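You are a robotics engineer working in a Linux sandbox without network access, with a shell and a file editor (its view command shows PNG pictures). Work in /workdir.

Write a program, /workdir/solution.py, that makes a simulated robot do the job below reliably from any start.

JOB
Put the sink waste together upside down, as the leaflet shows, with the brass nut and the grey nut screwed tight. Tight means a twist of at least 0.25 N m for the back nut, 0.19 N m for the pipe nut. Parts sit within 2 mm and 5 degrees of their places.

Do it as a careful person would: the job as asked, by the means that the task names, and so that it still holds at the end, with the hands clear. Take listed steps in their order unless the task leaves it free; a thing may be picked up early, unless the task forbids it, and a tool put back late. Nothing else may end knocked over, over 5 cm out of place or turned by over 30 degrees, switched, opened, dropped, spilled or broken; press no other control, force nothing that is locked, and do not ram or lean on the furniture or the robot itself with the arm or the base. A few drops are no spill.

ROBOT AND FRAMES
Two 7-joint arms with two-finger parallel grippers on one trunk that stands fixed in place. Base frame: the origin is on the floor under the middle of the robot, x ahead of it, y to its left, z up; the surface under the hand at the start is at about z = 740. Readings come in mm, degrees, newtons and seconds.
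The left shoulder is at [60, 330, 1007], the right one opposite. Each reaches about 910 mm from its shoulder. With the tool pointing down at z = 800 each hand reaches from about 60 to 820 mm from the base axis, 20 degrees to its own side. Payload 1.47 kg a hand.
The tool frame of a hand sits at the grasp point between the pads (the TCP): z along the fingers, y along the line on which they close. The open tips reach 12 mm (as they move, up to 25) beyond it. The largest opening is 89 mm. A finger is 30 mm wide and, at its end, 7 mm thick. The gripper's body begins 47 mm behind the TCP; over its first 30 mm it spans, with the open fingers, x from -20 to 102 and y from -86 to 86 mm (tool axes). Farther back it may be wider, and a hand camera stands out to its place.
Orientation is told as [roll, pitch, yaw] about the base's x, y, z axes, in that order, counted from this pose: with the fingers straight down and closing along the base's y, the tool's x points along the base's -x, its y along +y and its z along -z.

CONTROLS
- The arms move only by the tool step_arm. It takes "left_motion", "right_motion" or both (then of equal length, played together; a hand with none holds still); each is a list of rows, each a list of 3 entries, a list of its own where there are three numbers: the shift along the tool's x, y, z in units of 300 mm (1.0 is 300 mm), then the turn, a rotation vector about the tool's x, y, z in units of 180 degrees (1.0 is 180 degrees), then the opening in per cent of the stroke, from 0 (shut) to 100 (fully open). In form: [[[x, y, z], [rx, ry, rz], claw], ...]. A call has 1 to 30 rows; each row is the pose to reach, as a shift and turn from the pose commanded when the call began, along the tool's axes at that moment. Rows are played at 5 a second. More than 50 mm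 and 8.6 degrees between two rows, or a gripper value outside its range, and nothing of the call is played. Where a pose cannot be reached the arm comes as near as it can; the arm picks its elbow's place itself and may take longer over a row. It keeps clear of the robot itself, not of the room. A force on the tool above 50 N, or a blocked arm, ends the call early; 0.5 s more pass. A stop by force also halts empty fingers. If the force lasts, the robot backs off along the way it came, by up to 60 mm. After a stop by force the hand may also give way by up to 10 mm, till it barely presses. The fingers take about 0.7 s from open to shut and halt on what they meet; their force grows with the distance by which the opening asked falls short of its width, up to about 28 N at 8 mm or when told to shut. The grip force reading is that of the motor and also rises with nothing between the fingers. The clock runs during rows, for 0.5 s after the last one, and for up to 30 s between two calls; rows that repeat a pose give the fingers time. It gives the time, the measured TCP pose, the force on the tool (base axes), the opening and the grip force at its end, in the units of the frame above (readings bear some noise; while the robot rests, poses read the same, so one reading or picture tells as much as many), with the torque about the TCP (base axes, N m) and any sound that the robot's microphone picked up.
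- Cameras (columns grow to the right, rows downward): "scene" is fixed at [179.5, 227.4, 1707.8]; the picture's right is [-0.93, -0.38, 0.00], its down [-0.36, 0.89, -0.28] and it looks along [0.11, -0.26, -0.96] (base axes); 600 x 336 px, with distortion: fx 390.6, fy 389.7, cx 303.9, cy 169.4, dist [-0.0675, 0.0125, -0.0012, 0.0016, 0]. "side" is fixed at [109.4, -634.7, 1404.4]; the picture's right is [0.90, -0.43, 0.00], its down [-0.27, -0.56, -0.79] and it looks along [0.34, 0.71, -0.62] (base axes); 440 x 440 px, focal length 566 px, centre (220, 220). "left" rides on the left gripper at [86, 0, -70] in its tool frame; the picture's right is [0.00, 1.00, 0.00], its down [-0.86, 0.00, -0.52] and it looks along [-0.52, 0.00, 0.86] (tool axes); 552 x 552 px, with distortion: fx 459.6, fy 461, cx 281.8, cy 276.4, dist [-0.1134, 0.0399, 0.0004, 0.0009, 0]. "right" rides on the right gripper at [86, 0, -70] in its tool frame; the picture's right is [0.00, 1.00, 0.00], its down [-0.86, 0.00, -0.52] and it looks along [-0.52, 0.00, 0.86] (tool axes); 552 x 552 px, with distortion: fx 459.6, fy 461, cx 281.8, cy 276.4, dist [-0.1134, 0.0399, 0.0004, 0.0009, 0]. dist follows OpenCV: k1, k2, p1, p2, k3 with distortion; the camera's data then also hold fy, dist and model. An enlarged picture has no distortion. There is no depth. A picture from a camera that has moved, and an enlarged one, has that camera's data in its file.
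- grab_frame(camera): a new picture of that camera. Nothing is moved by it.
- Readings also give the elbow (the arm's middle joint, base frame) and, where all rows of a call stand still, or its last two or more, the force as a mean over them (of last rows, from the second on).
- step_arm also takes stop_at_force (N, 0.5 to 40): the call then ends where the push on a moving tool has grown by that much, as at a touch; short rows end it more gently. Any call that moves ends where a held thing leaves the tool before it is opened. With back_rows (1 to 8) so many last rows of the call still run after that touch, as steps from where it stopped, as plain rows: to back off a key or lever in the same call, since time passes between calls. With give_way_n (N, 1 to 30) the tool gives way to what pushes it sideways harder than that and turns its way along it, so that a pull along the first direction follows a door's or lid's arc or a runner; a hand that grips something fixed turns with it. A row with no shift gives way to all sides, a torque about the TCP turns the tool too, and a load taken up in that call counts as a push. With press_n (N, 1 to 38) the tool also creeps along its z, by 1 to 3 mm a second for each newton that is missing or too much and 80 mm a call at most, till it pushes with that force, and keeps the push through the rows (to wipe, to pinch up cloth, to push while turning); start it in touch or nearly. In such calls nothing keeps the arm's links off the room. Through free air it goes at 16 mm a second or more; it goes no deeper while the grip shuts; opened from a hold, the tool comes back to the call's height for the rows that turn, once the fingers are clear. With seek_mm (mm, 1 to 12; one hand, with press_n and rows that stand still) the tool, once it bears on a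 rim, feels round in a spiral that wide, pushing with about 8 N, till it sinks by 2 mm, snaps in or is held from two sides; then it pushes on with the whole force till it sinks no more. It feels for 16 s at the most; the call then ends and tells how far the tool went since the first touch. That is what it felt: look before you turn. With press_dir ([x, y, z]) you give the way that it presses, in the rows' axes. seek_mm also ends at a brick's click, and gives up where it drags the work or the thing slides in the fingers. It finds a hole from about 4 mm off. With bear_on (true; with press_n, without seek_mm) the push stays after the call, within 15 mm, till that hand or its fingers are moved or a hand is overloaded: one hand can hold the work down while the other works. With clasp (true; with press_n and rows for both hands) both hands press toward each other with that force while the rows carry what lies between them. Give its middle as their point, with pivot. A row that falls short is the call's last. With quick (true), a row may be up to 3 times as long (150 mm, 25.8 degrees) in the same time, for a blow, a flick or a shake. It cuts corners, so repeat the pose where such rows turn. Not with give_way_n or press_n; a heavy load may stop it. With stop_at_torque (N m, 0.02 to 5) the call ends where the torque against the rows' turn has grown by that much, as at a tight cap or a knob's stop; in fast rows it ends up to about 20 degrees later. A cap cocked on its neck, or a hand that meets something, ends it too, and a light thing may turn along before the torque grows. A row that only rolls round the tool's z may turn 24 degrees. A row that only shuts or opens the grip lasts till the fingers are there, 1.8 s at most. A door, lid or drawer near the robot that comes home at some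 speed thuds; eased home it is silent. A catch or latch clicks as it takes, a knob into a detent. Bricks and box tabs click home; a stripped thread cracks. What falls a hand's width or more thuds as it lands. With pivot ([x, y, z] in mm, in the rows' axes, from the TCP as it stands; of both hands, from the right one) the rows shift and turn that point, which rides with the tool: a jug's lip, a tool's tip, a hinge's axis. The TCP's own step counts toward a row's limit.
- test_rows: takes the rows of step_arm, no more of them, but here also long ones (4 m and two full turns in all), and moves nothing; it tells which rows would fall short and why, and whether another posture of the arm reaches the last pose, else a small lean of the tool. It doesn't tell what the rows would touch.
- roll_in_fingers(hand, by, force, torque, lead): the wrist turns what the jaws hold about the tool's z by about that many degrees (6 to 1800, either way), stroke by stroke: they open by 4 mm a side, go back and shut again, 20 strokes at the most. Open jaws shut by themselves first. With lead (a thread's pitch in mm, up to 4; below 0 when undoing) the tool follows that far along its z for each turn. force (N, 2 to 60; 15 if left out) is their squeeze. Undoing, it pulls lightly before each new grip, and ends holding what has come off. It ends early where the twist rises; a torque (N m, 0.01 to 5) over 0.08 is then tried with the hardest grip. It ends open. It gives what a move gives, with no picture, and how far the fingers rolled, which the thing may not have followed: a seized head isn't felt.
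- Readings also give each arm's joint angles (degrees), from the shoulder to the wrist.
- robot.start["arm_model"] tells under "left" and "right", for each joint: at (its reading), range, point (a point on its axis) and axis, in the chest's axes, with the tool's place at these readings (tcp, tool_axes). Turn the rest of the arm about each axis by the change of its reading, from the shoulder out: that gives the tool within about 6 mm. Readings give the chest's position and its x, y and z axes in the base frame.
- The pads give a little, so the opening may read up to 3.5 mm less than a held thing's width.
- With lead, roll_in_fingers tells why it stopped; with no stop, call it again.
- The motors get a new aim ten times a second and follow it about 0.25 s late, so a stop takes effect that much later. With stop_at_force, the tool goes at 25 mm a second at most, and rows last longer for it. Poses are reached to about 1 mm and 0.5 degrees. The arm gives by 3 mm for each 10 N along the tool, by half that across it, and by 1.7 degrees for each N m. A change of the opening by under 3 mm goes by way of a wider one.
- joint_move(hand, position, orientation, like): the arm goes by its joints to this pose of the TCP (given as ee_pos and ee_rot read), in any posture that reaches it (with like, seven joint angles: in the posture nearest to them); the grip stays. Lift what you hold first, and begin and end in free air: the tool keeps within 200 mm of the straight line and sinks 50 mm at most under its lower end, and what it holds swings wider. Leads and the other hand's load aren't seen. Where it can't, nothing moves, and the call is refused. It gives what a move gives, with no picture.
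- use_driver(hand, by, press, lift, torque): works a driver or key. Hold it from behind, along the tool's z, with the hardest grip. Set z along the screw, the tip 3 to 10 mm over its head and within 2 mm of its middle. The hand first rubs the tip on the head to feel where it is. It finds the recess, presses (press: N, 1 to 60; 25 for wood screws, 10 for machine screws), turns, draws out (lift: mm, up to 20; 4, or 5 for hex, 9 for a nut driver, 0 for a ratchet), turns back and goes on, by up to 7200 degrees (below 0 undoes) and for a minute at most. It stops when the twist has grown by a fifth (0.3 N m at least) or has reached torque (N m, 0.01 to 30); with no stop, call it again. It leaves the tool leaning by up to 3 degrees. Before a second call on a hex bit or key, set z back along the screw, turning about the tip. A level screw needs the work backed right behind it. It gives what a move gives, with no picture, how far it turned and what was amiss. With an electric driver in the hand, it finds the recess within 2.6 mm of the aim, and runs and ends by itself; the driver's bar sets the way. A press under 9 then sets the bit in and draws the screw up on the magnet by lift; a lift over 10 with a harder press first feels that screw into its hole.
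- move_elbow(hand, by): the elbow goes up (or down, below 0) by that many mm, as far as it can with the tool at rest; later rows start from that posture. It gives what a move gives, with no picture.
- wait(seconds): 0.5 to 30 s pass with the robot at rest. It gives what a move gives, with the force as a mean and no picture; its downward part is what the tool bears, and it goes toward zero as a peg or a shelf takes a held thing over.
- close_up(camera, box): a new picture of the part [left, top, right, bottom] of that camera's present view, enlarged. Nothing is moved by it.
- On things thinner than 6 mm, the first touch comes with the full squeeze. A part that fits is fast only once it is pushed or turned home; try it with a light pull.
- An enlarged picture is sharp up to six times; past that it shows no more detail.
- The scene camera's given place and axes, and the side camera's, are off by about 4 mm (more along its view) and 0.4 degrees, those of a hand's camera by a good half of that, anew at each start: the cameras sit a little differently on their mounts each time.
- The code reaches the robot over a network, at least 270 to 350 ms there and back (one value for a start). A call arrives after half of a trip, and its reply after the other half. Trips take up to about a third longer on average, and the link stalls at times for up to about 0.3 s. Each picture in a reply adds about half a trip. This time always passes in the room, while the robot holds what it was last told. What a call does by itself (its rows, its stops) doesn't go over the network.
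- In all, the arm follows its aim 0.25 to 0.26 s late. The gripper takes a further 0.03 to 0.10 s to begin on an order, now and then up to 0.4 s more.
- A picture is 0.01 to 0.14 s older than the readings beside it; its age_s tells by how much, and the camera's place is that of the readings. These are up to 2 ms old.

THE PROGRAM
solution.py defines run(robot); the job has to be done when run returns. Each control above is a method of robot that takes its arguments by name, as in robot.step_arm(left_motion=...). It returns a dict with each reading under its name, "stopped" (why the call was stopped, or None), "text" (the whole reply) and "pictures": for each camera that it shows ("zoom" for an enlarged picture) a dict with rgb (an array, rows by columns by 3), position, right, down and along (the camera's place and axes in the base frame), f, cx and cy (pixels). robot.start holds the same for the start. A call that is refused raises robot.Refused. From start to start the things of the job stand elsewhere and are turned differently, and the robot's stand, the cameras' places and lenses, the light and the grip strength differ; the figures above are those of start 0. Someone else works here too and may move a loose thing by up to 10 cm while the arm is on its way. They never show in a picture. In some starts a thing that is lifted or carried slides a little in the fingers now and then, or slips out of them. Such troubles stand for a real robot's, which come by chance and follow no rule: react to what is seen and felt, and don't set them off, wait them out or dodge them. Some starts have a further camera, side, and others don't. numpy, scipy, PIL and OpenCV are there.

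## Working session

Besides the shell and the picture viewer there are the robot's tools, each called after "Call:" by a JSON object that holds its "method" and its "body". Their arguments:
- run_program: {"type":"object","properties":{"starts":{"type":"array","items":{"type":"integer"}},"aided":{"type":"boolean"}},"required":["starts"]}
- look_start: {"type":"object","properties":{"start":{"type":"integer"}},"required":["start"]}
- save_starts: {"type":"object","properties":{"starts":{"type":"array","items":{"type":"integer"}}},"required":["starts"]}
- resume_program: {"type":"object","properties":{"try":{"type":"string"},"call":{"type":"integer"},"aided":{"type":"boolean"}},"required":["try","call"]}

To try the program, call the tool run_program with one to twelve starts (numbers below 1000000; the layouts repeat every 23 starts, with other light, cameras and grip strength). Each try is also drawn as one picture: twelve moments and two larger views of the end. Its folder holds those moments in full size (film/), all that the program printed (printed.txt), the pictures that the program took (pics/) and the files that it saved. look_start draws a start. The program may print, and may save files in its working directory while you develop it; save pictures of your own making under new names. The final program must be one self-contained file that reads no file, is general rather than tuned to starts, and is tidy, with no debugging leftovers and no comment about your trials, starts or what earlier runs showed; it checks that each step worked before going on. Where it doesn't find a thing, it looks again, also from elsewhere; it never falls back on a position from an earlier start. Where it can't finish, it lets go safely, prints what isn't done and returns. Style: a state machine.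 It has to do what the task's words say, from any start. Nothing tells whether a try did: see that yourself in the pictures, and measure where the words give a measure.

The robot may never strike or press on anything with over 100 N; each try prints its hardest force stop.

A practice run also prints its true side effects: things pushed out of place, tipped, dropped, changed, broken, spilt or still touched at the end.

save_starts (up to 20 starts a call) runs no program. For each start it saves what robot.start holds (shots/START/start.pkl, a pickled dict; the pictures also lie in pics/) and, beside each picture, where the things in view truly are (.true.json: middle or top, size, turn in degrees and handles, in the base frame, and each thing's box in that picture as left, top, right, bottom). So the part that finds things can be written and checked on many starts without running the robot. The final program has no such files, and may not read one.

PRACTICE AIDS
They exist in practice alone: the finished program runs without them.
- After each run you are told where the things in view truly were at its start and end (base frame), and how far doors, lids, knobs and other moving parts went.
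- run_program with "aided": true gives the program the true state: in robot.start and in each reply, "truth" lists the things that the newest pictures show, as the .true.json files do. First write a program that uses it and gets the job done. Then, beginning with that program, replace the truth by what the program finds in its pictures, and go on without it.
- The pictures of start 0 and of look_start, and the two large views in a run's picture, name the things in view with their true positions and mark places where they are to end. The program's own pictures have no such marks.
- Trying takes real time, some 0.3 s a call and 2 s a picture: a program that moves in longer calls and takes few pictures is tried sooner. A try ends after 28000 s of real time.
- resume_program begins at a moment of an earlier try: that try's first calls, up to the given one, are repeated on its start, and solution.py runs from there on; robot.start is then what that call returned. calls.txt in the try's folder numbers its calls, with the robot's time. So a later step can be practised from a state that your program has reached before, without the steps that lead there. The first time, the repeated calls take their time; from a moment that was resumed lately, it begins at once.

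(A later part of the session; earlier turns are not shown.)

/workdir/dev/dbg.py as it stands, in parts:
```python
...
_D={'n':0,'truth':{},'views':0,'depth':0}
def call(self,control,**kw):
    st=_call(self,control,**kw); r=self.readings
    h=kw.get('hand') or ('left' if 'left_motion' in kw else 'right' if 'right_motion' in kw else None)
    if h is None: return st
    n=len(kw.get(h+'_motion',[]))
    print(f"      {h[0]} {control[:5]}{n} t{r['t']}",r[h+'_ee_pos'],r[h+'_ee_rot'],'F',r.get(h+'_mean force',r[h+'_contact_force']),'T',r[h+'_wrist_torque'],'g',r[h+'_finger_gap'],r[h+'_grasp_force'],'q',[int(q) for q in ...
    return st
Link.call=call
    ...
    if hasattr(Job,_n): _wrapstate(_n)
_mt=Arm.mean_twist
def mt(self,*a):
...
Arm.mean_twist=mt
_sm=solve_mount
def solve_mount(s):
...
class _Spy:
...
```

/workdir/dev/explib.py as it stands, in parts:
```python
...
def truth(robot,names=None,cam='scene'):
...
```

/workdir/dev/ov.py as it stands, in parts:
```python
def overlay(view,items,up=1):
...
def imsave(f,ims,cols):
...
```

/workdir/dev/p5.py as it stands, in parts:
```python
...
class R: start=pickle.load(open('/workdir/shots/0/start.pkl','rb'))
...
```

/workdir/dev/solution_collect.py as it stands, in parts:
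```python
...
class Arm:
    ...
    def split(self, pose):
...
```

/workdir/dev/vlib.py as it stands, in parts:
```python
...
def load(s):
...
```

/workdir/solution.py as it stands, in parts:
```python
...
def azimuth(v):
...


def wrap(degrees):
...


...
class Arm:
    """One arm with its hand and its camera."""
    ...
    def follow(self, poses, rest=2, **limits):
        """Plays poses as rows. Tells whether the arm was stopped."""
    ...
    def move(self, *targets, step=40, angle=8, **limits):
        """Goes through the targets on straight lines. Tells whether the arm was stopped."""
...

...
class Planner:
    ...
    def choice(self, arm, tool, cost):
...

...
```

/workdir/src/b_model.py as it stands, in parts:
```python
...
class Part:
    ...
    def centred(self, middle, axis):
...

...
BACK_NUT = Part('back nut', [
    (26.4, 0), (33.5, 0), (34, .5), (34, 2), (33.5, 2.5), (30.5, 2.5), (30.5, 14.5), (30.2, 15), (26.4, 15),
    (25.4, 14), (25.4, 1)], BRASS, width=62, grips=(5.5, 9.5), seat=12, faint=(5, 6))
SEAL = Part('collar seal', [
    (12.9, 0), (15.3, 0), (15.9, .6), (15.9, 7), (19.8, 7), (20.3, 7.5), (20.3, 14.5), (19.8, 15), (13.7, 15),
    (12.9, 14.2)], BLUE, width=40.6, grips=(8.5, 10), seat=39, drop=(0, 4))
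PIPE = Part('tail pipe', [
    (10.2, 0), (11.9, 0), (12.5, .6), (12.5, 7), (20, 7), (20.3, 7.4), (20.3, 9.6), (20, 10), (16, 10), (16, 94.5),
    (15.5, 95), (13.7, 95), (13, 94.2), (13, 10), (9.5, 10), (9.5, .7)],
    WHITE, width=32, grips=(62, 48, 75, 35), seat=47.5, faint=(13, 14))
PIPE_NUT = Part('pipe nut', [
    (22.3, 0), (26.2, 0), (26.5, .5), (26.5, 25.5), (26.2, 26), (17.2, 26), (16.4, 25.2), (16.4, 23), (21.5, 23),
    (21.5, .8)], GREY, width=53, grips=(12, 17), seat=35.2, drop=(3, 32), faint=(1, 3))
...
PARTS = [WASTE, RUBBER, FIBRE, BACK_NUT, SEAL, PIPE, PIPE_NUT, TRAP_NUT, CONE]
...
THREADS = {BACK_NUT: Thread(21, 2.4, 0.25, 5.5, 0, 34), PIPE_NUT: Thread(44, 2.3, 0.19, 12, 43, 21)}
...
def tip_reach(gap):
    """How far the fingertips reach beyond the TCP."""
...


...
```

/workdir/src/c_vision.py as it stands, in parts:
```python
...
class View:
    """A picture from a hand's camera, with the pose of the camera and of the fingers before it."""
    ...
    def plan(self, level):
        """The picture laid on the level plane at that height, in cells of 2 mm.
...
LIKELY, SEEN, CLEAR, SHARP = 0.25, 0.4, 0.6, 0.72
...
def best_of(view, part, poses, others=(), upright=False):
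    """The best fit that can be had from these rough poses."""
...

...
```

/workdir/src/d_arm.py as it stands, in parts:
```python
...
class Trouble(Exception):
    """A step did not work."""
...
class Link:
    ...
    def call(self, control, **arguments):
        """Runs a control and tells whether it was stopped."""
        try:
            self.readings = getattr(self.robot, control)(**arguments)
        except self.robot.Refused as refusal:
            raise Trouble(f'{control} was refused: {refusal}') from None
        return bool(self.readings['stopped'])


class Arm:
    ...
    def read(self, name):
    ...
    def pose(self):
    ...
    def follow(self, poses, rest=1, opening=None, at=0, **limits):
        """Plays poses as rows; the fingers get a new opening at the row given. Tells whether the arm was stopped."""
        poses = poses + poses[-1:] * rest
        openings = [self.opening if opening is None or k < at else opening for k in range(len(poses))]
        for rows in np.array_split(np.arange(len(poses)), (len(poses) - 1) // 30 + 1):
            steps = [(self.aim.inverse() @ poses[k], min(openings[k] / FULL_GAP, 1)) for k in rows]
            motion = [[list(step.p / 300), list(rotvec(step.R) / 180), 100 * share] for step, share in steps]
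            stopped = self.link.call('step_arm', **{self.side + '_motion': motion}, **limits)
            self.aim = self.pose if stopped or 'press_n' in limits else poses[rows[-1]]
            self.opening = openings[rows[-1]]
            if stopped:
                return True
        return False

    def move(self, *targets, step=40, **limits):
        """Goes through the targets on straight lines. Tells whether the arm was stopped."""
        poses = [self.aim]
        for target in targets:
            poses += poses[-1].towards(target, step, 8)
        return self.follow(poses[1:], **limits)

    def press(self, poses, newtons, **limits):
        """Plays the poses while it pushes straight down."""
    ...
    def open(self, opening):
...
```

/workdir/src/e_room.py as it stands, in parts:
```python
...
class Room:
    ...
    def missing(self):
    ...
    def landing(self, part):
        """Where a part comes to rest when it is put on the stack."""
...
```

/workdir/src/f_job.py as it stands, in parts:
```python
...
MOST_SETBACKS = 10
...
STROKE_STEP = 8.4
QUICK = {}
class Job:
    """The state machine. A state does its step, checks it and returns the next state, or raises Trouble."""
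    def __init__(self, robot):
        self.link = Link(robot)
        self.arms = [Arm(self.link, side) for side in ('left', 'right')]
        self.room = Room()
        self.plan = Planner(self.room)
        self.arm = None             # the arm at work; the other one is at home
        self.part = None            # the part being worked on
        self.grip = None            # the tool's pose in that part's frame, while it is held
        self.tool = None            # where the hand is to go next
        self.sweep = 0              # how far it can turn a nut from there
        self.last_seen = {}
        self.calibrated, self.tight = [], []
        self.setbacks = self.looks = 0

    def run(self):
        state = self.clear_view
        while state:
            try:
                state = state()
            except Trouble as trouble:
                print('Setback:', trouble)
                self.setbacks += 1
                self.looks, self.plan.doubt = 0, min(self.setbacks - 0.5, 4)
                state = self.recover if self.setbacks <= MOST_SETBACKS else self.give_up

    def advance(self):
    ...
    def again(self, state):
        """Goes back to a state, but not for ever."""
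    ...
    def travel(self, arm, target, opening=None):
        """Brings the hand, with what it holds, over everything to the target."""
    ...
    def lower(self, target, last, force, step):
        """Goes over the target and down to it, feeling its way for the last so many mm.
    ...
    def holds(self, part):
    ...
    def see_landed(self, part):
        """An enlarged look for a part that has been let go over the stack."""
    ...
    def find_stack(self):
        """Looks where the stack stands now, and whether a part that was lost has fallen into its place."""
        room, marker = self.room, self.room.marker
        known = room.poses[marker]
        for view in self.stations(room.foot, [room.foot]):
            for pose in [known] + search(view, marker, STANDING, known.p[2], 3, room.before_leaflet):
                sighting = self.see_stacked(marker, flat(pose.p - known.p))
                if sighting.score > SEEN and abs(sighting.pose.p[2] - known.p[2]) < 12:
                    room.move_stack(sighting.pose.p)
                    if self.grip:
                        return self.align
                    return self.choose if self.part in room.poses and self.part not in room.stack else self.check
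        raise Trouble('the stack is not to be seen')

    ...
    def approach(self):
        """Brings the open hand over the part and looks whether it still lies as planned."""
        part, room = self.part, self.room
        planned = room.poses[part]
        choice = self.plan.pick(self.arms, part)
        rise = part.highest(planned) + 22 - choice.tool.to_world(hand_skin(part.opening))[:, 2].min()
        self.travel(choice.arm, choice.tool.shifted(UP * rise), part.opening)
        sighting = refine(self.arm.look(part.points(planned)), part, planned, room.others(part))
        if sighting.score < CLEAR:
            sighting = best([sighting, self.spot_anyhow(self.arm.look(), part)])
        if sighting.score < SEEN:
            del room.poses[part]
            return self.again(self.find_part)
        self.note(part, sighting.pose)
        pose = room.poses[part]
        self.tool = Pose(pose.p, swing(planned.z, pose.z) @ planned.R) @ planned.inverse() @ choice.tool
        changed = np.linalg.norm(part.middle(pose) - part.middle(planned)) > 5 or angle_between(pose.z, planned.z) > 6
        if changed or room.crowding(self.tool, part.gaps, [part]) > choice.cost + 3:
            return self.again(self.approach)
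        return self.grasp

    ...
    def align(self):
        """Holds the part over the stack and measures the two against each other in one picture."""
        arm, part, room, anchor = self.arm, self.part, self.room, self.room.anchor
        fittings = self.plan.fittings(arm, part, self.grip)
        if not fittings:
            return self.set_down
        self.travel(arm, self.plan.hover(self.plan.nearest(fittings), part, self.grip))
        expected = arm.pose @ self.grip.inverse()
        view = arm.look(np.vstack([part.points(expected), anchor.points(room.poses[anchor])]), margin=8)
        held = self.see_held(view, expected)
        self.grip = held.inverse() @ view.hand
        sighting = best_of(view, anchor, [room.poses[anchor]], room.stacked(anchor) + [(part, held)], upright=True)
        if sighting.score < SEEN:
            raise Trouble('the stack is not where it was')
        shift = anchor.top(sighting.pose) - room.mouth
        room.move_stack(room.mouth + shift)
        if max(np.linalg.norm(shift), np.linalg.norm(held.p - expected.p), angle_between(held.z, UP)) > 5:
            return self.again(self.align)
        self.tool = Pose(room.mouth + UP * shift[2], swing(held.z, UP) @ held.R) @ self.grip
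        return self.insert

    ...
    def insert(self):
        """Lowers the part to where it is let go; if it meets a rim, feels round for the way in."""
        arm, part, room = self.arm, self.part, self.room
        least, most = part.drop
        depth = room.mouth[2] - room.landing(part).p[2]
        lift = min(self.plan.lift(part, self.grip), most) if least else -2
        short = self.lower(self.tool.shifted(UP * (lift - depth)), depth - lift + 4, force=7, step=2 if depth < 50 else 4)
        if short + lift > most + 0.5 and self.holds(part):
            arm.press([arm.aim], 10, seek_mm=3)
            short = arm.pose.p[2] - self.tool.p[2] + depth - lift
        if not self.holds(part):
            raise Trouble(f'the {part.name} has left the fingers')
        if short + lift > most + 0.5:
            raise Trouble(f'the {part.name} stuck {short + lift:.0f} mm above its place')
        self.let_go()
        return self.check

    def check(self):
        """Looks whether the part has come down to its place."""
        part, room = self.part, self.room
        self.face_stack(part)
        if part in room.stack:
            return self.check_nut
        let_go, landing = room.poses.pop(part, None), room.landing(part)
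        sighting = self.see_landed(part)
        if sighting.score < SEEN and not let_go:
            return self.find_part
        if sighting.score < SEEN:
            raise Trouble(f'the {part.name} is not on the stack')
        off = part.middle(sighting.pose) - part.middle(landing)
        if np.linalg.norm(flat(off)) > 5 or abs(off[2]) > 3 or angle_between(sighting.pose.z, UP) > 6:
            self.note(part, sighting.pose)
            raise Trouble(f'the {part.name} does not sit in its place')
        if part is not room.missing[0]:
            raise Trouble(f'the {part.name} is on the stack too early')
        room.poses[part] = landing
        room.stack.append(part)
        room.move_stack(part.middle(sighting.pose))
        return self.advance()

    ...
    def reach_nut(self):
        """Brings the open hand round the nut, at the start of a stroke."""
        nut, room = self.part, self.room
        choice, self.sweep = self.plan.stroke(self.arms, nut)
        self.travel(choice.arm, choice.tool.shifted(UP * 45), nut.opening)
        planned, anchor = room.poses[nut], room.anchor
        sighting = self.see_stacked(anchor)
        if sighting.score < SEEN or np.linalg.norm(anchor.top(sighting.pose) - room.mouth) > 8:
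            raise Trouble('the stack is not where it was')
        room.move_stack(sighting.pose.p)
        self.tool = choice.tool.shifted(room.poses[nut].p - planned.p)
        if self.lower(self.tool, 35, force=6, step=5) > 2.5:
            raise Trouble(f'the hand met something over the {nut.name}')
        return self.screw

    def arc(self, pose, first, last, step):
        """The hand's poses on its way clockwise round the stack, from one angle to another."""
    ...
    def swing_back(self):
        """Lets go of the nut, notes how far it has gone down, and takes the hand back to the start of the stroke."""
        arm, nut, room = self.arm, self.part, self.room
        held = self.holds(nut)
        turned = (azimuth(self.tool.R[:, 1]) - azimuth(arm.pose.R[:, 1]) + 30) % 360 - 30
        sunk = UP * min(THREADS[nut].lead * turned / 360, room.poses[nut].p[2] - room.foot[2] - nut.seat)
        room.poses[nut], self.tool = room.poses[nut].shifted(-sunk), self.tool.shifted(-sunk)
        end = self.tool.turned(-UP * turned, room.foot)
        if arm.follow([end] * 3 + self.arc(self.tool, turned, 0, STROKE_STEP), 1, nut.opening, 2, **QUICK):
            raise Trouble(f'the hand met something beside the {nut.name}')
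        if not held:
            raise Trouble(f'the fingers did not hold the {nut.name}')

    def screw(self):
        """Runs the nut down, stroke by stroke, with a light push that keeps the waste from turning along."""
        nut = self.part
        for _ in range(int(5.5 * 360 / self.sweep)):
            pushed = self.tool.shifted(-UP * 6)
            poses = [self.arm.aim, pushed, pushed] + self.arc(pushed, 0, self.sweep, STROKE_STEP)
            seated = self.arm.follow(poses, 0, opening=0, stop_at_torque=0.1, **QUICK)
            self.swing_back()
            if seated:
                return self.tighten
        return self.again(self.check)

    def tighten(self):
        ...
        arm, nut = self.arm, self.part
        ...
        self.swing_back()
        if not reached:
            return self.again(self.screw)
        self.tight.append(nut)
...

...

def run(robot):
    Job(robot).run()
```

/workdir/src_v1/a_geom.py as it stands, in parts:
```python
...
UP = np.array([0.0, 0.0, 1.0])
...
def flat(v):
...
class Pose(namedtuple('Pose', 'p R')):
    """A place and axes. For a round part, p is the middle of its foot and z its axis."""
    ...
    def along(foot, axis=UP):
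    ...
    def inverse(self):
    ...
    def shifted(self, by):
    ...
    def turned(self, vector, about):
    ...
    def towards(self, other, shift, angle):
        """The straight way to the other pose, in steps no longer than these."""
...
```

```bash
cd /workdir; python - <<'E'
def sub(path, old, new):
    s=open(path).read(); assert s.count(old)==1, (path, old); open(path,'w').write(s.replace(old,new))
p='/workdir/src/f_job.py'
sub(p,'''                print('Setback:', trouble)
                self.setbacks += 1
                self.looks, self.plan.doubt = 0, min(self.setbacks - 0.5, 4)
                state = self.recover if self.setbacks <= MOST_SETBACKS else self.give_up
''','''                print('Setback:', trouble)
                self.setbacks += 1
                self.repeats, self.plan.doubt = 0, min(self.setbacks - 0.5, 4)
                state = self.recover if self.setbacks <= MOST_SETBACKS else self.give_up
''')
s=open(p).read().replace('self.looks','self.repeats'); open(p,'w').write(s)
sub(p,"if self.repeats > 4:","if self.repeats > 5:")
sub(p,"self.grip, self.repeats = self.room.poses.pop(part).inverse() @ arm.pose, 0","self.grip = self.room.poses.pop(part).inverse() @ arm.pose")
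sub(p,"return self.choose if self.part in room.poses and self.part not in room.stack else self.check","return self.check if self.part in room.stack + room.missing[:1] else self.choose")
sub(p,'''        let_go, landing = room.poses.pop(part, None), room.landing(part)
        sighting = self.see_landed(part)
        if sighting.score < SEEN and not let_go:
            return self.find_part
        if sighting.score < SEEN:
            raise Trouble(f'the {part.name} is not on the stack')
        off''','''        sighting, landing = self.see_landed(part), room.landing(part)
        if sighting.score < SEEN:
            if part in room.poses and np.linalg.norm(flat(room.poses[part].p - room.foot)) < 30:
                del room.poses[part]
                raise Trouble(f'the {part.name} is not on the stack')
            return self.choose
        off''')
sub(p,'''            raise Trouble(f'the {part.name} does not sit in its place')
        if part is not room.missing[0]:
            raise Trouble(f'the {part.name} is on the stack too early')
''','''            return self.again(self.approach)
''')
sub(p,"[(part, held)], upright=True)","[(part, held)], anchor is SEAL)")
sub(p,'''        short = self.lower(self.tool.shifted(UP * (lift - depth)), depth - lift + 4, force=7, step=2 if depth < 50 else 4)
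        if short + lift > most + 0.5 and self.holds(part):
            arm.press([arm.aim], 10, seek_mm=3)
            short = arm.pose.p[2] - self.tool.p[2] + depth - lift
        if not self.holds(part):
            raise Trouble(f'the {part.name} has left the fingers')
        if short + lift > most + 0.5:
            raise Trouble(f'the {part.name} stuck {short + lift:.0f} mm above its place')
''','''        target, allowed = self.tool.shifted(UP * (lift - depth)), 8 if least else most + 0.5 - lift
        if self.lower(target, depth - lift + 4, force=7, step=2.5) > allowed and self.holds(part):
            arm.press([arm.aim], 10, seek_mm=3)
        if not self.holds(part):
            raise Trouble(f'the {part.name} has left the fingers')
        if arm.pose.p[2] - target.p[2] > allowed:
            raise Trouble(f'the {part.name} sticks on its way down')
''')
sub(p,"pushed = self.tool.shifted(-UP * 6)","pushed = self.tool.shifted(-UP * 6.5)")
sub(p,'''        end = self.tool.turned(-UP * turned, room.foot)
''','''        end = self.tool.turned(-UP * turned, room.foot)
        end = end.shifted(UP * (arm.pose.p[2] - end.p[2]))
''')
sub(p,"        if not reached:\n","        if 'torque' not in reached:\n")
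p='/workdir/src/d_arm.py'
sub(p,'''        """Runs a control and tells whether it was stopped."""''','''        """Runs a control and tells why it was stopped, if it was."""''')
sub(p,"return bool(self.readings['stopped'])","return self.readings['stopped'] or ''")
sub(p,'''            if stopped:
                return True
        return False
''','''            if stopped:
                break
        return stopped
''')
E
cat dev/ov.py | head -50; cat dev/p1.py | head -40
```

```text
def overlay(view,items,up=1):
    im=cv2.resize(view.rgb,None,fx=up,fy=up,interpolation=cv2.INTER_CUBIC)
    for k,(part,pose) in enumerate(items):
        if pose is None: continue
        pts=part.sketch(pose,view.eye)[0]; pts=pts[view.shows(pts,[i for i in items[:k]+items[k+1:] if i[1] is not None])]
        for u,v in (view.project(pts)+.5)*up-.5: cv2.circle(im,(int(u*16),int(v*16)),14,(255,0,255),-1,cv2.LINE_AA,4)
    return im
def imsave(f,ims,cols):
    h=max(i.shape[0] for i in ims);w=max(i.shape[1] for i in ims)
    M=np.zeros((h*((len(ims)+cols-1)//cols),w*cols,3),np.uint8)
    for k,i in enumerate(ims): M[k//cols*h:k//cols*h+i.shape[0],k%cols*w:k%cols*w+i.shape[1]]=i
    cv2.imwrite(f,M[...,::-1])
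import glob,pickle,time,sys
sys.path.insert(0,'/workdir/dev')
exec(''.join(open(f).read() for f in sorted(glob.glob('/workdir/src/[a-f]_*.py'))))
np.set_printoptions(precision=1,suppress=True,linewidth=200)
from multiprocessing import Pool
def load(s): return pickle.load(open(glob.glob(f'/workdir/runs/01[67]_start{s}/data.pkl')[0],'rb'))
def mk(e,mount=IDENTITY): return View(e['pic'],Pose(*e['pose']),float(e['gap']),mount)
def one(s):
    data,T=load(s); out=f'== {s} layout {s%23}\n'
    room=Room(); mounts={}
    W=WASTE.centred(np.array(T['sink waste']['centre'],float),UP)
    for side in ('left','right'):
        S=[]
        for k in range(6):
            v=mk(data[f'cal_{side}{k}_zoom']); g=best_of(v,WASTE,[W.shifted(np.array([2,-3,2]))]+search(v,WASTE,STANDING,748,2))
            if g.score>SEEN: S.append((v.hand,WASTE.middle(g.pose)))
        mounts[side],mid,miss=solve_mount(S); out+=f'{side} n{len(S)} miss {miss:.2f} err {mid-WASTE.middle(W)}\n'
    room.poses[WASTE]=WASTE.centred(mid,UP)
    views=[mk(data[f'leaf{k}'],mounts['left']) for k in (0,1)]
    P=triangulate(*views); P=P[(P[:,2]>770)&(np.linalg.norm(P-room.foot,axis=1)>120)]
    room.leaflet=plane_through(P,views[0].eye)
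    views=[mk(data[f'{n}_{side}'],mounts[side]) for n in ('survey','high') for side in mounts]
    room.board=board_round(room.foot,views); out+=f'board {room.board.top.p-room.foot} {azimuth(room.board.top.R[:,0]):.1f} {room.board.half}\n'
    t0=time.time()
    for part in [RUBBER,FIBRE,BACK_NUT,SEAL,TRAP_NUT,PIPE_NUT,CONE,PIPE]:
        C=[]
        for v in views:
            for axes in ([PROPPED,LYING] if part is PIPE else [PROPPED]):
                for pose in search(v,part,axes,748):
                    g=best_of(v,part,[pose],room.others(part))
                    if g.score>LIKELY and room.plausible(part,g.pose) and not room.taken(part,g.pose): C.append(g)
        c=np.array(T[part.name]['centre']) if part.name in T else np.zeros(3)
        good=[g for g in C if np.linalg.norm(part.middle(g.pose)-c)<12]; g=best(good)
        if g.score: room.poses[part]=g.pose
        out+=f"  {part.name:14s} good {[round(float(g.score),2) for g in good]} bad {[round(float(g.score),2) for g in C if np.linalg.norm(part.middle(g.pose)-c)>=12]}"+(f" err {part.middle(g.pose)-c} tilt {angle_between(g.pose.z,UP):.0f}/{T[part.name].get('tilt')}" if g.score else ' MISSING')+'\n'
    out+=f'time {time.time()-t0:.1f}'
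    return s,out,({p.name:tuple(q) for p,q in room.poses.items()},(tuple(room.board.top),room.board.half),room.leaflet and tuple(room.leaflet))
if __name__=='__main__':
    R={}
    for s,out,r in Pool(2).imap(one,range(46,69)): print(out,flush=True); R[s%23]=r
```

```bash
cd /workdir; export OMP_NUM_THREADS=1; cat > dev/vl.py <<'E'
import glob,pickle,time,sys
exec(''.join(open(f).read() for f in sorted(glob.glob('/workdir/src/[a-f]_*.py'))))
exec(open('/workdir/dev/ov.py').read())
np.set_printoptions(precision=1,suppress=True,linewidth=200)
BYNAME={p.name:p for p in PARTS}
def loadv(run,n):
    d=pickle.load(open(f'/workdir/runs/{run}/v{n:03d}.pkl','rb')); v=View.__new__(View)
    v.rgb=cv2.imdecode(d['rgb'],1); v.tones=np.sqrt(v.rgb.astype(np.float32)+4)*16
    v.camera=Pose(*d['camera']); v.hand=Pose(*d['hand']); v.fingers=d['fingers']; v.focal=d['focal']; v.centre=d['centre']; v.distortion=d['distortion']; v.plans={}
    v.truth=d['truth']; v.fits=[]
    try:
        f=open(f'/workdir/runs/{run}/v{n:03d}.fit','rb')
        while True: v.fits.append(pickle.load(f))
    except Exception: pass
    return v
def true_pose(v,part): return part.centred(np.array(v.truth[part.name]['centre'],float),UP)
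E
cat > dev/q1.py <<'E'
exec(open('/workdir/dev/vl.py').read())
ims=[]
for n in range(66,74):
    v=loadv('025_start2',n); c=np.array(v.truth['pipe nut']['centre'],float); foot=np.r_[c[:2],748]
    st={p:Pose.along(foot+UP*p.seat) for p in PARTS[:6]}; st[PIPE_NUT]=PIPE_NUT.centred(c,UP)
    out=f'{n} eye {v.eye-foot}'; items=[]
    for part in (PIPE,PIPE_NUT,BACK_NUT):
        try:
            s=best_of(v,part,[st[part].shifted(np.array([1.5,-1.5,0]))],[(p,q) for p,q in st.items() if p is not part],True)
            out+=f' | {part.name} {s.score:.2f} {s.pose and s.pose.p-st[part].p}'; items.append((part,s.pose))
        except Exception as e: out+=f' | {part.name} {e!r}'
    print(out); ims.append(overlay(v,items[:2]))
imsave('/workdir/view/a.png',ims[:6],3)
E
python dev/q1.py
```

```text
66 eye [ -1.   -6.4 224.3] | tail pipe 0.00 None | pipe nut 0.77 [-0.6 -0.4 -0.8] | back nut 0.00 None
67 eye [ -0.5  -6.7 219.4] | tail pipe 0.13 [-0.4  0.1  0.1] | pipe nut 0.87 [-0.5 -1.  -0.4] | back nut 0.00 None
68 eye [  1.3  -6.7 215.6] | tail pipe 0.12 [0.1 0.5 0.2] | pipe nut 0.00 [ 0.8 -1.  -0.2] | back nut 0.00 [0.3 0.5 1.5]
69 eye [  2.   -2.6 215.2] | tail pipe 0.00 None | pipe nut 0.00 None | back nut 0.00 None
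70 eye [  2.3   6.6 219.8] | tail pipe 0.00 None | pipe nut 0.00 None | back nut 0.00 None
71 eye [ -9.6  -1.3 226.4] | tail pipe 0.00 None | pipe nut 0.87 [-1.8 -0.2  3.7] | back nut 0.81 [0.2 0.  2.2]
72 eye [  0.8   4.7 223.1] | tail pipe 0.00 None | pipe nut 0.00 None | back nut 0.00 None
73 eye [ -2.7   3.1 215.6] | tail pipe 0.00 None | pipe nut 0.00 None | back nut 0.00 None
```

View /workdir/view/a.png

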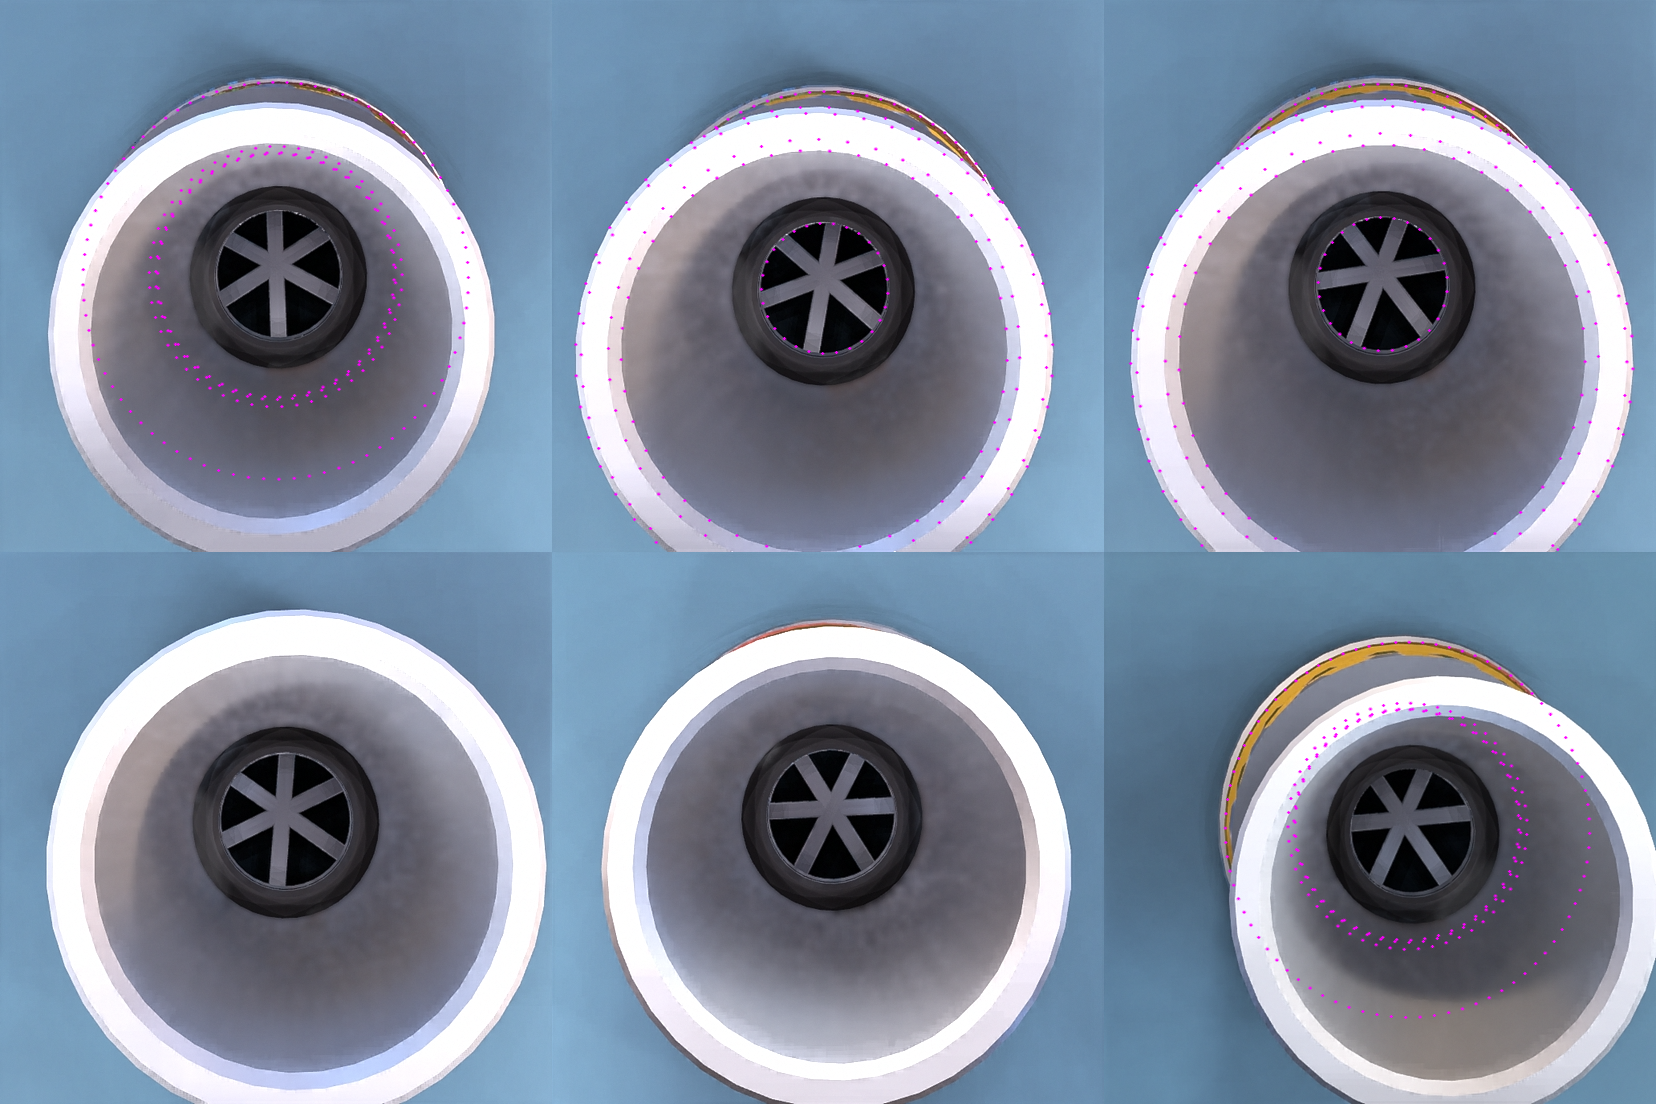

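```bash
cd /workdir; python - <<'E'
def sub(path, old, new):
    s=open(path).read(); assert s.count(old)==1, (path, old); open(path,'w').write(s.replace(old,new))
sub('src/b_model.py',"> 1.9]","> 1.75]")
p='src/f_job.py'
sub(p,"self.travel(choice.arm, choice.tool.shifted(UP * 45), nut.opening)","self.travel(choice.arm, choice.tool.shifted(UP * 50 - 65 * flat(choice.tool.z)), nut.opening)")
p='dev/dbg.py'
s=open(p).read()
a=s.index("_mt=Arm.mean_twist"); b=s.index("_sm=solve_mount")
s=s[:a]+s[b:]
s=s.replace("def call(self,control,**kw):\n","CAP=1000\nclass _Cap(BaseException): pass\ndef call(self,control,**kw):\n    if self.readings['t']>CAP: raise _Cap()\n")
s=s.replace("r['stopped'] or '',[l for l in r['text'].split('\\n') if 'ound' in l or 'short' in l] or '',flush=True)","r['stopped'] or '',[l for l in r['text'].split('\\n') if not l.startswith(('left_','right_','chest','t:','stopped'))] or '',{k:v for k,v in kw.items() if k in ('press_n','seek_mm','stop_at_torque','stop_at_force')} or '',flush=True)")
s=s.replace("def run(robot):\n    Job(_Spy(robot)).run()","#EXP\ndef run(robot):\n    job=Job(_Spy(robot)); _setup(job)\n    try: job.run()\n    except _Cap: print('TIME CAP')\n    print('END t',job.link.readings['t'],'stack',len(job.room.stack),'tight',len(job.tight))\n")
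s=s.replace("#EXP\n","def _setup(job): pass\n#EXP\n")
open(p,'w').write(s)
E
cat > dev/exp.py <<'E'
def _rel(job,tag):
    job.link.robot.grab_frame(camera=job.arm.side); T=_D['truth']; n=T.get(job.part.name); w=T.get('sink waste')
    if not (n and w):
        job.link.robot.grab_frame(camera='scene'); T={**T,**_D['truth']}; n=T.get(job.part.name); w=T.get('sink waste')
    print('    REL',tag,job.part.name,n and (n['yaw'],n['centre']),w and w['yaw'],'rel',n and w and wrap(w['yaw']-n['yaw']),{k:v['yaw'] for k,v in T.items() if k in ('back nut','parts board','tail pipe')},flush=True)
def _tighten(self):
    arm,nut=self.arm,self.part; thread=THREADS[nut]; print('STATE ladder',nut.name,self.link.readings['t'])
    _rel(self,'start')
    for thr in ((0.2,0.3,0.4,0.55) if nut is BACK_NUT else (0.16,0.23,0.3)):
        arm.open(0); y0=azimuth(arm.pose.R[:,1])
        why=arm.press([arm.aim]*6+self.arc(arm.aim,0,45,3),thread.press if nut is BACK_NUT else 0.78*float(arm.read('grasp_force')),stop_at_torque=thr)
        turned=wrap(y0-azimuth(arm.pose.R[:,1])); self.swing_back()
        _rel(self,f'grip thr {thr} reached {"torque" in why} turned {turned:.0f}')
        if thr<0.21 and 'torque' not in why: return self.again(self.screw)
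    if nut is PIPE_NUT:
        top=Pose(self.room.foot+UP*(nut.seat+nut.height)-self.tool.R@[-14,0,tip_reach(37)-1],self.tool.R)
        for thr in (0.3,0.42):
            arm.move(top.shifted(UP*6),step=10); arm.open(37.5); self.lower(top.shifted(-UP*4),9,5,2); y0=azimuth(arm.pose.R[:,1])
            why=arm.press([arm.aim]*6+self.arc(arm.aim,0,45,3),35,stop_at_torque=thr)
            turned=wrap(y0-azimuth(arm.pose.R[:,1])); up=top.shifted(UP*6)
            arm.follow([up.turned(-UP*turned,self.room.foot)]*3+self.arc(up,turned,0,8),1,nut.opening,2)
            _rel(self,f'top thr {thr} reached {"torque" in why} turned {turned:.0f}')
    self.tight.append(nut)
    return self.check
Job.tighten=_tighten
def _setup(job):
    global STROKE_STEP,QUICK
    if int(abs(job.link.robot.start['left_ee_pos'][0])*10)%2: STROKE_STEP,QUICK=16,dict(quick=True)
    print('VARIANT',STROKE_STEP,QUICK)
E
cat > dev/build.sh <<'E'
cd /workdir
if [ "$1" = clean ]; then cat src/*.py > solution.py
elif [ -n "$1" ]; then (cat src/*.py; sed -e "/^#EXP/r $1" dev/dbg.py) > solution.py
else cat src/*.py dev/dbg.py > solution.py; fi
python -m py_compile solution.py && wc -l solution.py
E
sh dev/build.sh dev/exp.py; export OMP_NUM_THREADS=1; python -m pyflakes solution.py 2>&1 | head; time python dev/p5.py 46 48 49 52 | cut -c1-200
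```

```text
1674 solution.py
python3.13: No module named pyflakes
== 0 W [380. -10. 748.]
  rubber washer  [ 50 185] t0 cost 1.0 (3.3s) r yaw -135 pitch 0 h 16 clear 16 head 5.5 | fit 1.0 lift 3 yaw -135 hover [10.6 10.6 20. ]
  fibre washer   [-45 185] t0 cost 0.9 (2.7s) r yaw -135 pitch 0 h 16 clear 31 head 6.0 | fit 0.9 lift 3 yaw -165 hover [14.5  3.9 20. ]
  back nut       [45 97] t0 cost 0.6 (2.4s) r yaw -60 pitch 0 h 25 clear 20 head 5.0 | fit 0.7 lift 0 yaw -45 hover [-10.6  10.6  20. ]
      stroke 2.1 right -20 sweep 240
  collar seal    [-144  175] t0 cost 0.6 (3.3s) r yaw -135 pitch 0 h 32 clear 36 head 8.0 | fit 0.6 lift 0 yaw -30 hover [ 0.  0. 20.]
  tail pipe      [  -7 -170] t0 cost 0.5 (5.8s) l yaw 165 pitch 0 h 86 clear 79 head 61.5 | fit 0.6 lift 0 yaw 135 hover [-10.6  10.6  40. ]
  pipe nut       [ 99 -16] t0 cost 0.4 (2.0s) r yaw -135 pitch 0 h 34 clear 18 head 12.0 | fit 0.6 lift 20 yaw -75 hover [  3.9 -14.5  40. ]
      stroke 5.8 left 100 sweep 90
  trap nut       [-133 -173] t0 cost 0.5 (2.1s) l yaw -0 pitch 0 h 32 clear 115 head 10.0 | fit 0.6 lift 5 yaw 135 hover [-10.6  10.6  40. ]
  cone seal      [-59 103] t0 cost 0.8 (2.0s) r yaw -30 pitch 0 h 26 clear 40 head 2.5 | fit 0.6 lift 18 yaw -30 hover [ 0.  0. 20.]
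== 2 W [380. -10. 748.]
  rubber washer  [ 50 185] t0 cost 1.0 (3.9s) r yaw -135 pitch 0 h 16 clear 16 head 5.5 | fit 1.0 lift 3 yaw -135 hover [10.6 10.6 20. ]
  fibre washer   [-45 185] t0 cost 0.9 (3.1s) r yaw -135 pitch 0 h 16 clear 35 head 6.0 | fit 0.9 lift 3 yaw -165 hover [14.5  3.9 20. ]
  back nut       [45 97] t0 cost 0.6 (2.4s) r yaw -60 pitch 0 h 25 clear 20 head 5.0 | fit 0.7 lift 0 yaw -45 hover [-10.6  10.6  20. ]
      stroke 2.1 right -20 sweep 240
  collar seal    [-106  -85] t21 cost 1.8 (1.8s) l yaw -0 pitch 10 h 32 clear 35 head 7.8 | fit 0.5 lift 1 yaw 30 hover [ 0.  0. 20.]
  tail pipe      [104  16] t93 cost 4.6 (0.9s) r yaw -19 pitch -75 h 54 clear 15 head 3.9 | fit 0.5 lift 0 yaw 131 hover [ 0. -0. 20.]
  pipe nut       [-103   41] t15 cost 1.8 (3.3s) r yaw 15 pitch 10 h 33 clear 44 head 8.8 | fit 0.5 lift 21 yaw -45 hover [ 21.2 -21.2  20. ]
      stroke 5.8 left 100 sweep 90
  trap nut       [ -21 -138] t0 cost 0.5 (1.7s) l yaw 120 pitch 0 h 32 clear 54 head 10.0 | fit 0.6 lift 5 yaw 135 hover [-10.6  10.6  40. ]
  cone seal      [-142 -200] t0 cost 1.0 (1.2s) l yaw 90 pitch 0 h 26 clear 157 head 2.1 | fit 0.6 lift 18 yaw 135 hover [-10.6  10.6  40. ]
== 3 W [ 580. -110.  748.]
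  rubber washer  [ 50 185] t0 cost 0.7 (2.6s) l yaw 45 pitch 0 h 16 clear 16 head 5.5 | fit 0.9 lift 3 yaw 180 hover [15.  0. 20.]
  fibre washer   [-45 185] t0 cost 0.4 (1.7s) r yaw -45 pitch 0 h 16 clear 40 head 6.0 | fit 0.4 lift 3 yaw -165 hover [14.5  3.9 20. ]
  back nut       [45 97] t0 cost 0.4 (2.0s) r yaw -150 pitch 0 h 25 clear 25 head 5.0 | fit 0.4 lift 0 yaw -90 hover [ 0. 15. 20.]
      stroke 1.9 right -50 sweep 240
  collar seal    [-103   72] t25 cost 2.3 (3.3s) l yaw -0 pitch 10 h 32 clear 24 head 7.1 | fit 0.5 lift 1 yaw 105 hover [ 0.  0. 20.]
  tail pipe      [ -89 -189] t0 cost 0.4 (5.0s) r yaw -120 pitch 0 h 86 clear 92 head 61.5 | fit 0.4 lift 0 yaw -90 hover [  0. -15.  40.]
  pipe nut       [-110  -31] t13 cost 1.3 (3.4s) l yaw -0 pitch 10 h 33 clear 52 head 9.8 | fit 0.5 lift 21 yaw 105 hover [-7.8 29.  20. ]
      stroke 6.1 right -40 sweep 80
  trap nut       [90 -1] t0 cost 0.4 (1.5s) r yaw -135 pitch 0 h 32 clear 15 head 10.0 | fit 0.4 lift 5 yaw -105 hover [ -3.9 -14.5  40. ]
  cone seal      [ 113 -192] t14 cost 2.5 (1.0s) r yaw -30 pitch -10 h 26 clear 22 head 2.3 | fit 0.4 lift 20 yaw -105 hover [ -3.9 -14.5  20. ]
== 6 W [380.  40. 748.]
  rubber washer  [ 50 185] t0 cost 0.9 (3.3s) r yaw -135 pitch 0 h 16 clear 19 head 5.5 | fit 0.8 lift 3 yaw -75 hover [-3.9 14.5 20. ]
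  fibre washer   [-45 185] t0 cost 0.7 (2.8s) r yaw -45 pitch 0 h 16 clear 71 head 6.0 | fit 0.7 lift 3 yaw -75 hover [-3.9 14.5 20. ]
  back nut       [-116   15] t9 cost 1.4 (2.9s) r yaw -165 pitch -10 h 25 clear 36 head 3.9 | fit 0.6 lift 0 yaw 180 hover [-15.   0.  40.]
      stroke 2.0 right -10 sweep 240
  collar seal    [ 53 100] t0 cost 0.5 (1.7s) r yaw -60 pitch 0 h 32 clear 30 head 8.0 | fit 0.6 lift 0 yaw -90 hover [ 0.  0. 20.]
  tail pipe      [ 96 -65] t92 cost 5.9 (1.6s) r yaw -6 pitch -75 h 54 clear 13 head 4.2 | fit 0.5 lift 0 yaw 129 hover [ 0.  0. 20.]
  pipe nut       [ -75 -113] t0 cost 0.6 (3.6s) l yaw 45 pitch 0 h 34 clear 36 head 12.0 | fit 0.5 lift 20 yaw 150 hover [-13.    7.5  40. ]
      stroke 5.7 right -0 sweep 100
  trap nut       [  13 -197] t0 cost 0.6 (2.7s) l yaw 105 pitch 0 h 32 clear 16 head 10.0 | fit 0.5 lift 5 yaw 150 hover [-13.    7.5  40. ]
  cone seal      [ -70 -217] t0 cost 0.8 (1.2s) l yaw 90 pitch 0 h 26 clear 137 head 2.5 | fit 0.5 lift 18 yaw 150 hover [-13.    7.5  40. ]
real	0m54.999s
user	1m40.093s
sys	0m0.873s
```

```bash
cd /workdir; cat > dev/lint.py <<'E'
import ast,builtins,symtable,sys,re
src=open('/workdir/solution.py').read(); top=symtable.symtable(src,'s','exec')
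G={s.get_name() for s in top.get_symbols() if s.is_assigned() or s.is_imported() or s.is_namespace()}|set(dir(builtins))
used=set()
def walk(t):
    for s in t.get_symbols():
        if s.is_referenced() and (s.is_global() or t is top):
            used.add(s.get_name())
            if s.get_name() not in G: print('UNDEFINED',s.get_name(),'in',t.get_name())
    for c in t.get_children(): walk(c)
walk(top)
print('unused globals',sorted(G-used-set(dir(builtins))))
tree=ast.parse(src)
defs={n.name for n in ast.walk(tree) if isinstance(n,ast.FunctionDef)}|{n.attr for n in ast.walk(tree) if isinstance(n,ast.Attribute) and isinstance(n.ctx,ast.Store)}
loads={n.attr for n in ast.walk(tree) if isinstance(n,ast.Attribute) and isinstance(n.ctx,ast.Load)}
own={n.attr for n in ast.walk(tree) if isinstance(n,ast.Attribute) and ast.unparse(n.value).split('.')[-1] in ('self','arm','room','plan','part','nut','view','link','thread','choice','sighting')}
print('unknown attributes',sorted(own-defs))
print('unused attributes',sorted(defs-loads-used))
print('long lines',[k+1 for k,l in enumerate(src.split('\n')) if len(l)>120][:40])
E
python dev/lint.py; sed -n '/    def travel/,/    def clear_view/p' src/f_job.py | head -60
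```

```text
UNDEFINED self in top
UNDEFINED pose in top
unused globals ['run']
unknown attributes ['R', '_replace', 'p', 'pitch', 'score', 'twist']
unused attributes ['__getattr__', '__init__', '__matmul__', 'g', 'way']
long lines [223, 522, 995, 997, 1011, 1026, 1286, 1598, 1604, 1614, 1615, 1623, 1625, 1644, 1650, 1657]
    def travel(self, arm, target, opening=None):
        """Brings the hand, with what it holds, over everything to the target."""
        room, joints = self.room, arm.chain.posture(target)
        if joints is None:
            raise Trouble(f'the {arm.side} arm does not reach its place')
        if self.arm not in (None, arm):
            self.travel(self.arm, self.arm.home)
        self.arm, skin = arm, hand_skin(round(arm.gap), opening or round(arm.gap))
        if self.grip:
            skin = np.vstack([skin, self.part.points(self.grip.inverse())])
        far = (np.abs(joints - arm.joints) / ([1] * 6 + [2])).max() > (75 if self.grip else 42)
        near = self.grip or np.linalg.norm(flat(target.p - arm.aim.p)) < 30
        start, end = self.plan.route(arm, target, skin, room.ceiling + 55 if far else
                                     room.table + 50 if near else room.ceiling + 15, far)
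        way = [start, start] if start.p[2] > arm.aim.p[2] + 1 else []
        if far:
            self.pass_through(way)
            arm.jump(end)
        way = [] if far else way + [end]
        low = np.clip(room.ceiling + 5 - target.to_world(skin)[:, 2].min(), 0, end.p[2] - target.p[2])
        if end.p[2] > target.p[2] + low + 1 or opening not in (None, arm.opening):
            way += [end, target.shifted(UP * low)]
        self.pass_through(way, opening=opening)
        self.pass_through([target] * int(low > 1), stop_at_force=10)
        arm.settle(2.5)

    def pass_through(self, way, step=30, **options):
        if way and self.arm.move(*way, step=step, **options):
            raise Trouble(f'the {self.arm.side} hand was stopped on its way')

    def stand_over(self, point, pitch, distance):
        choice = self.plan.vantage([self.arm] if self.grip else self.arms, point, pitch, distance)
        self.travel(choice.arm, choice.tool, None if self.grip else FULL_GAP)

    def lower(self, target, last, force, step):
        """Goes over the target and down to it, feeling its way for the last so many mm.

        Gives how far short of the target a touch has ended that.
        """
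        arm = self.arm

        def way(goal):
            aim = goal @ arm.lag
            return [Pose(np.r_[aim.p[:2], arm.aim.p[2]], aim.R), aim]

        self.pass_through(way(target.shifted(UP * last)), step=12)
        return arm.pose.p[2] - target.p[2] if arm.move(*way(target), step=step, stop_at_force=force) else 0

    def holds(self, part):
        return -4.5 < self.arm.gap - part.width < 3

    def let_go(self):
        self.note(self.part, self.arm.pose @ self.grip.inverse())
        self.grip = None
        self.arm.open(self.part.opening)

    # ---- shared looks

    def stations(self, middle, first=()):
        """Goes from one place to the next round a point, and gives a picture from above at each."""
```

```bash
cd /workdir; python - <<'E'
def sub(path, old, new):
    s=open(path).read(); assert s.count(old)==1, (path, old); open(path,'w').write(s.replace(old,new))
sub('src/d_arm.py','''        """Goes through the targets on straight lines. Tells whether the arm was stopped."""
        poses = [self.aim]
        for target in targets:
            poses += poses[-1].towards(target, step, 8)
        return self.follow(poses[1:], **limits)
''','''        """Goes through the targets on straight lines; a new opening is taken at the first of them."""
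        legs = [start.towards(end, step, 8) for start, end in zip((self.aim, *targets), targets)]
        return self.follow(sum(legs, []), at=len(legs[0]), **options)
''')
sub('src/d_arm.py',"def move(self, *targets, step=40, **limits):","def move(self, *targets, step=40, **options):")
E
sh dev/build.sh dev/exp.py
```

```text
1672 solution.py
```

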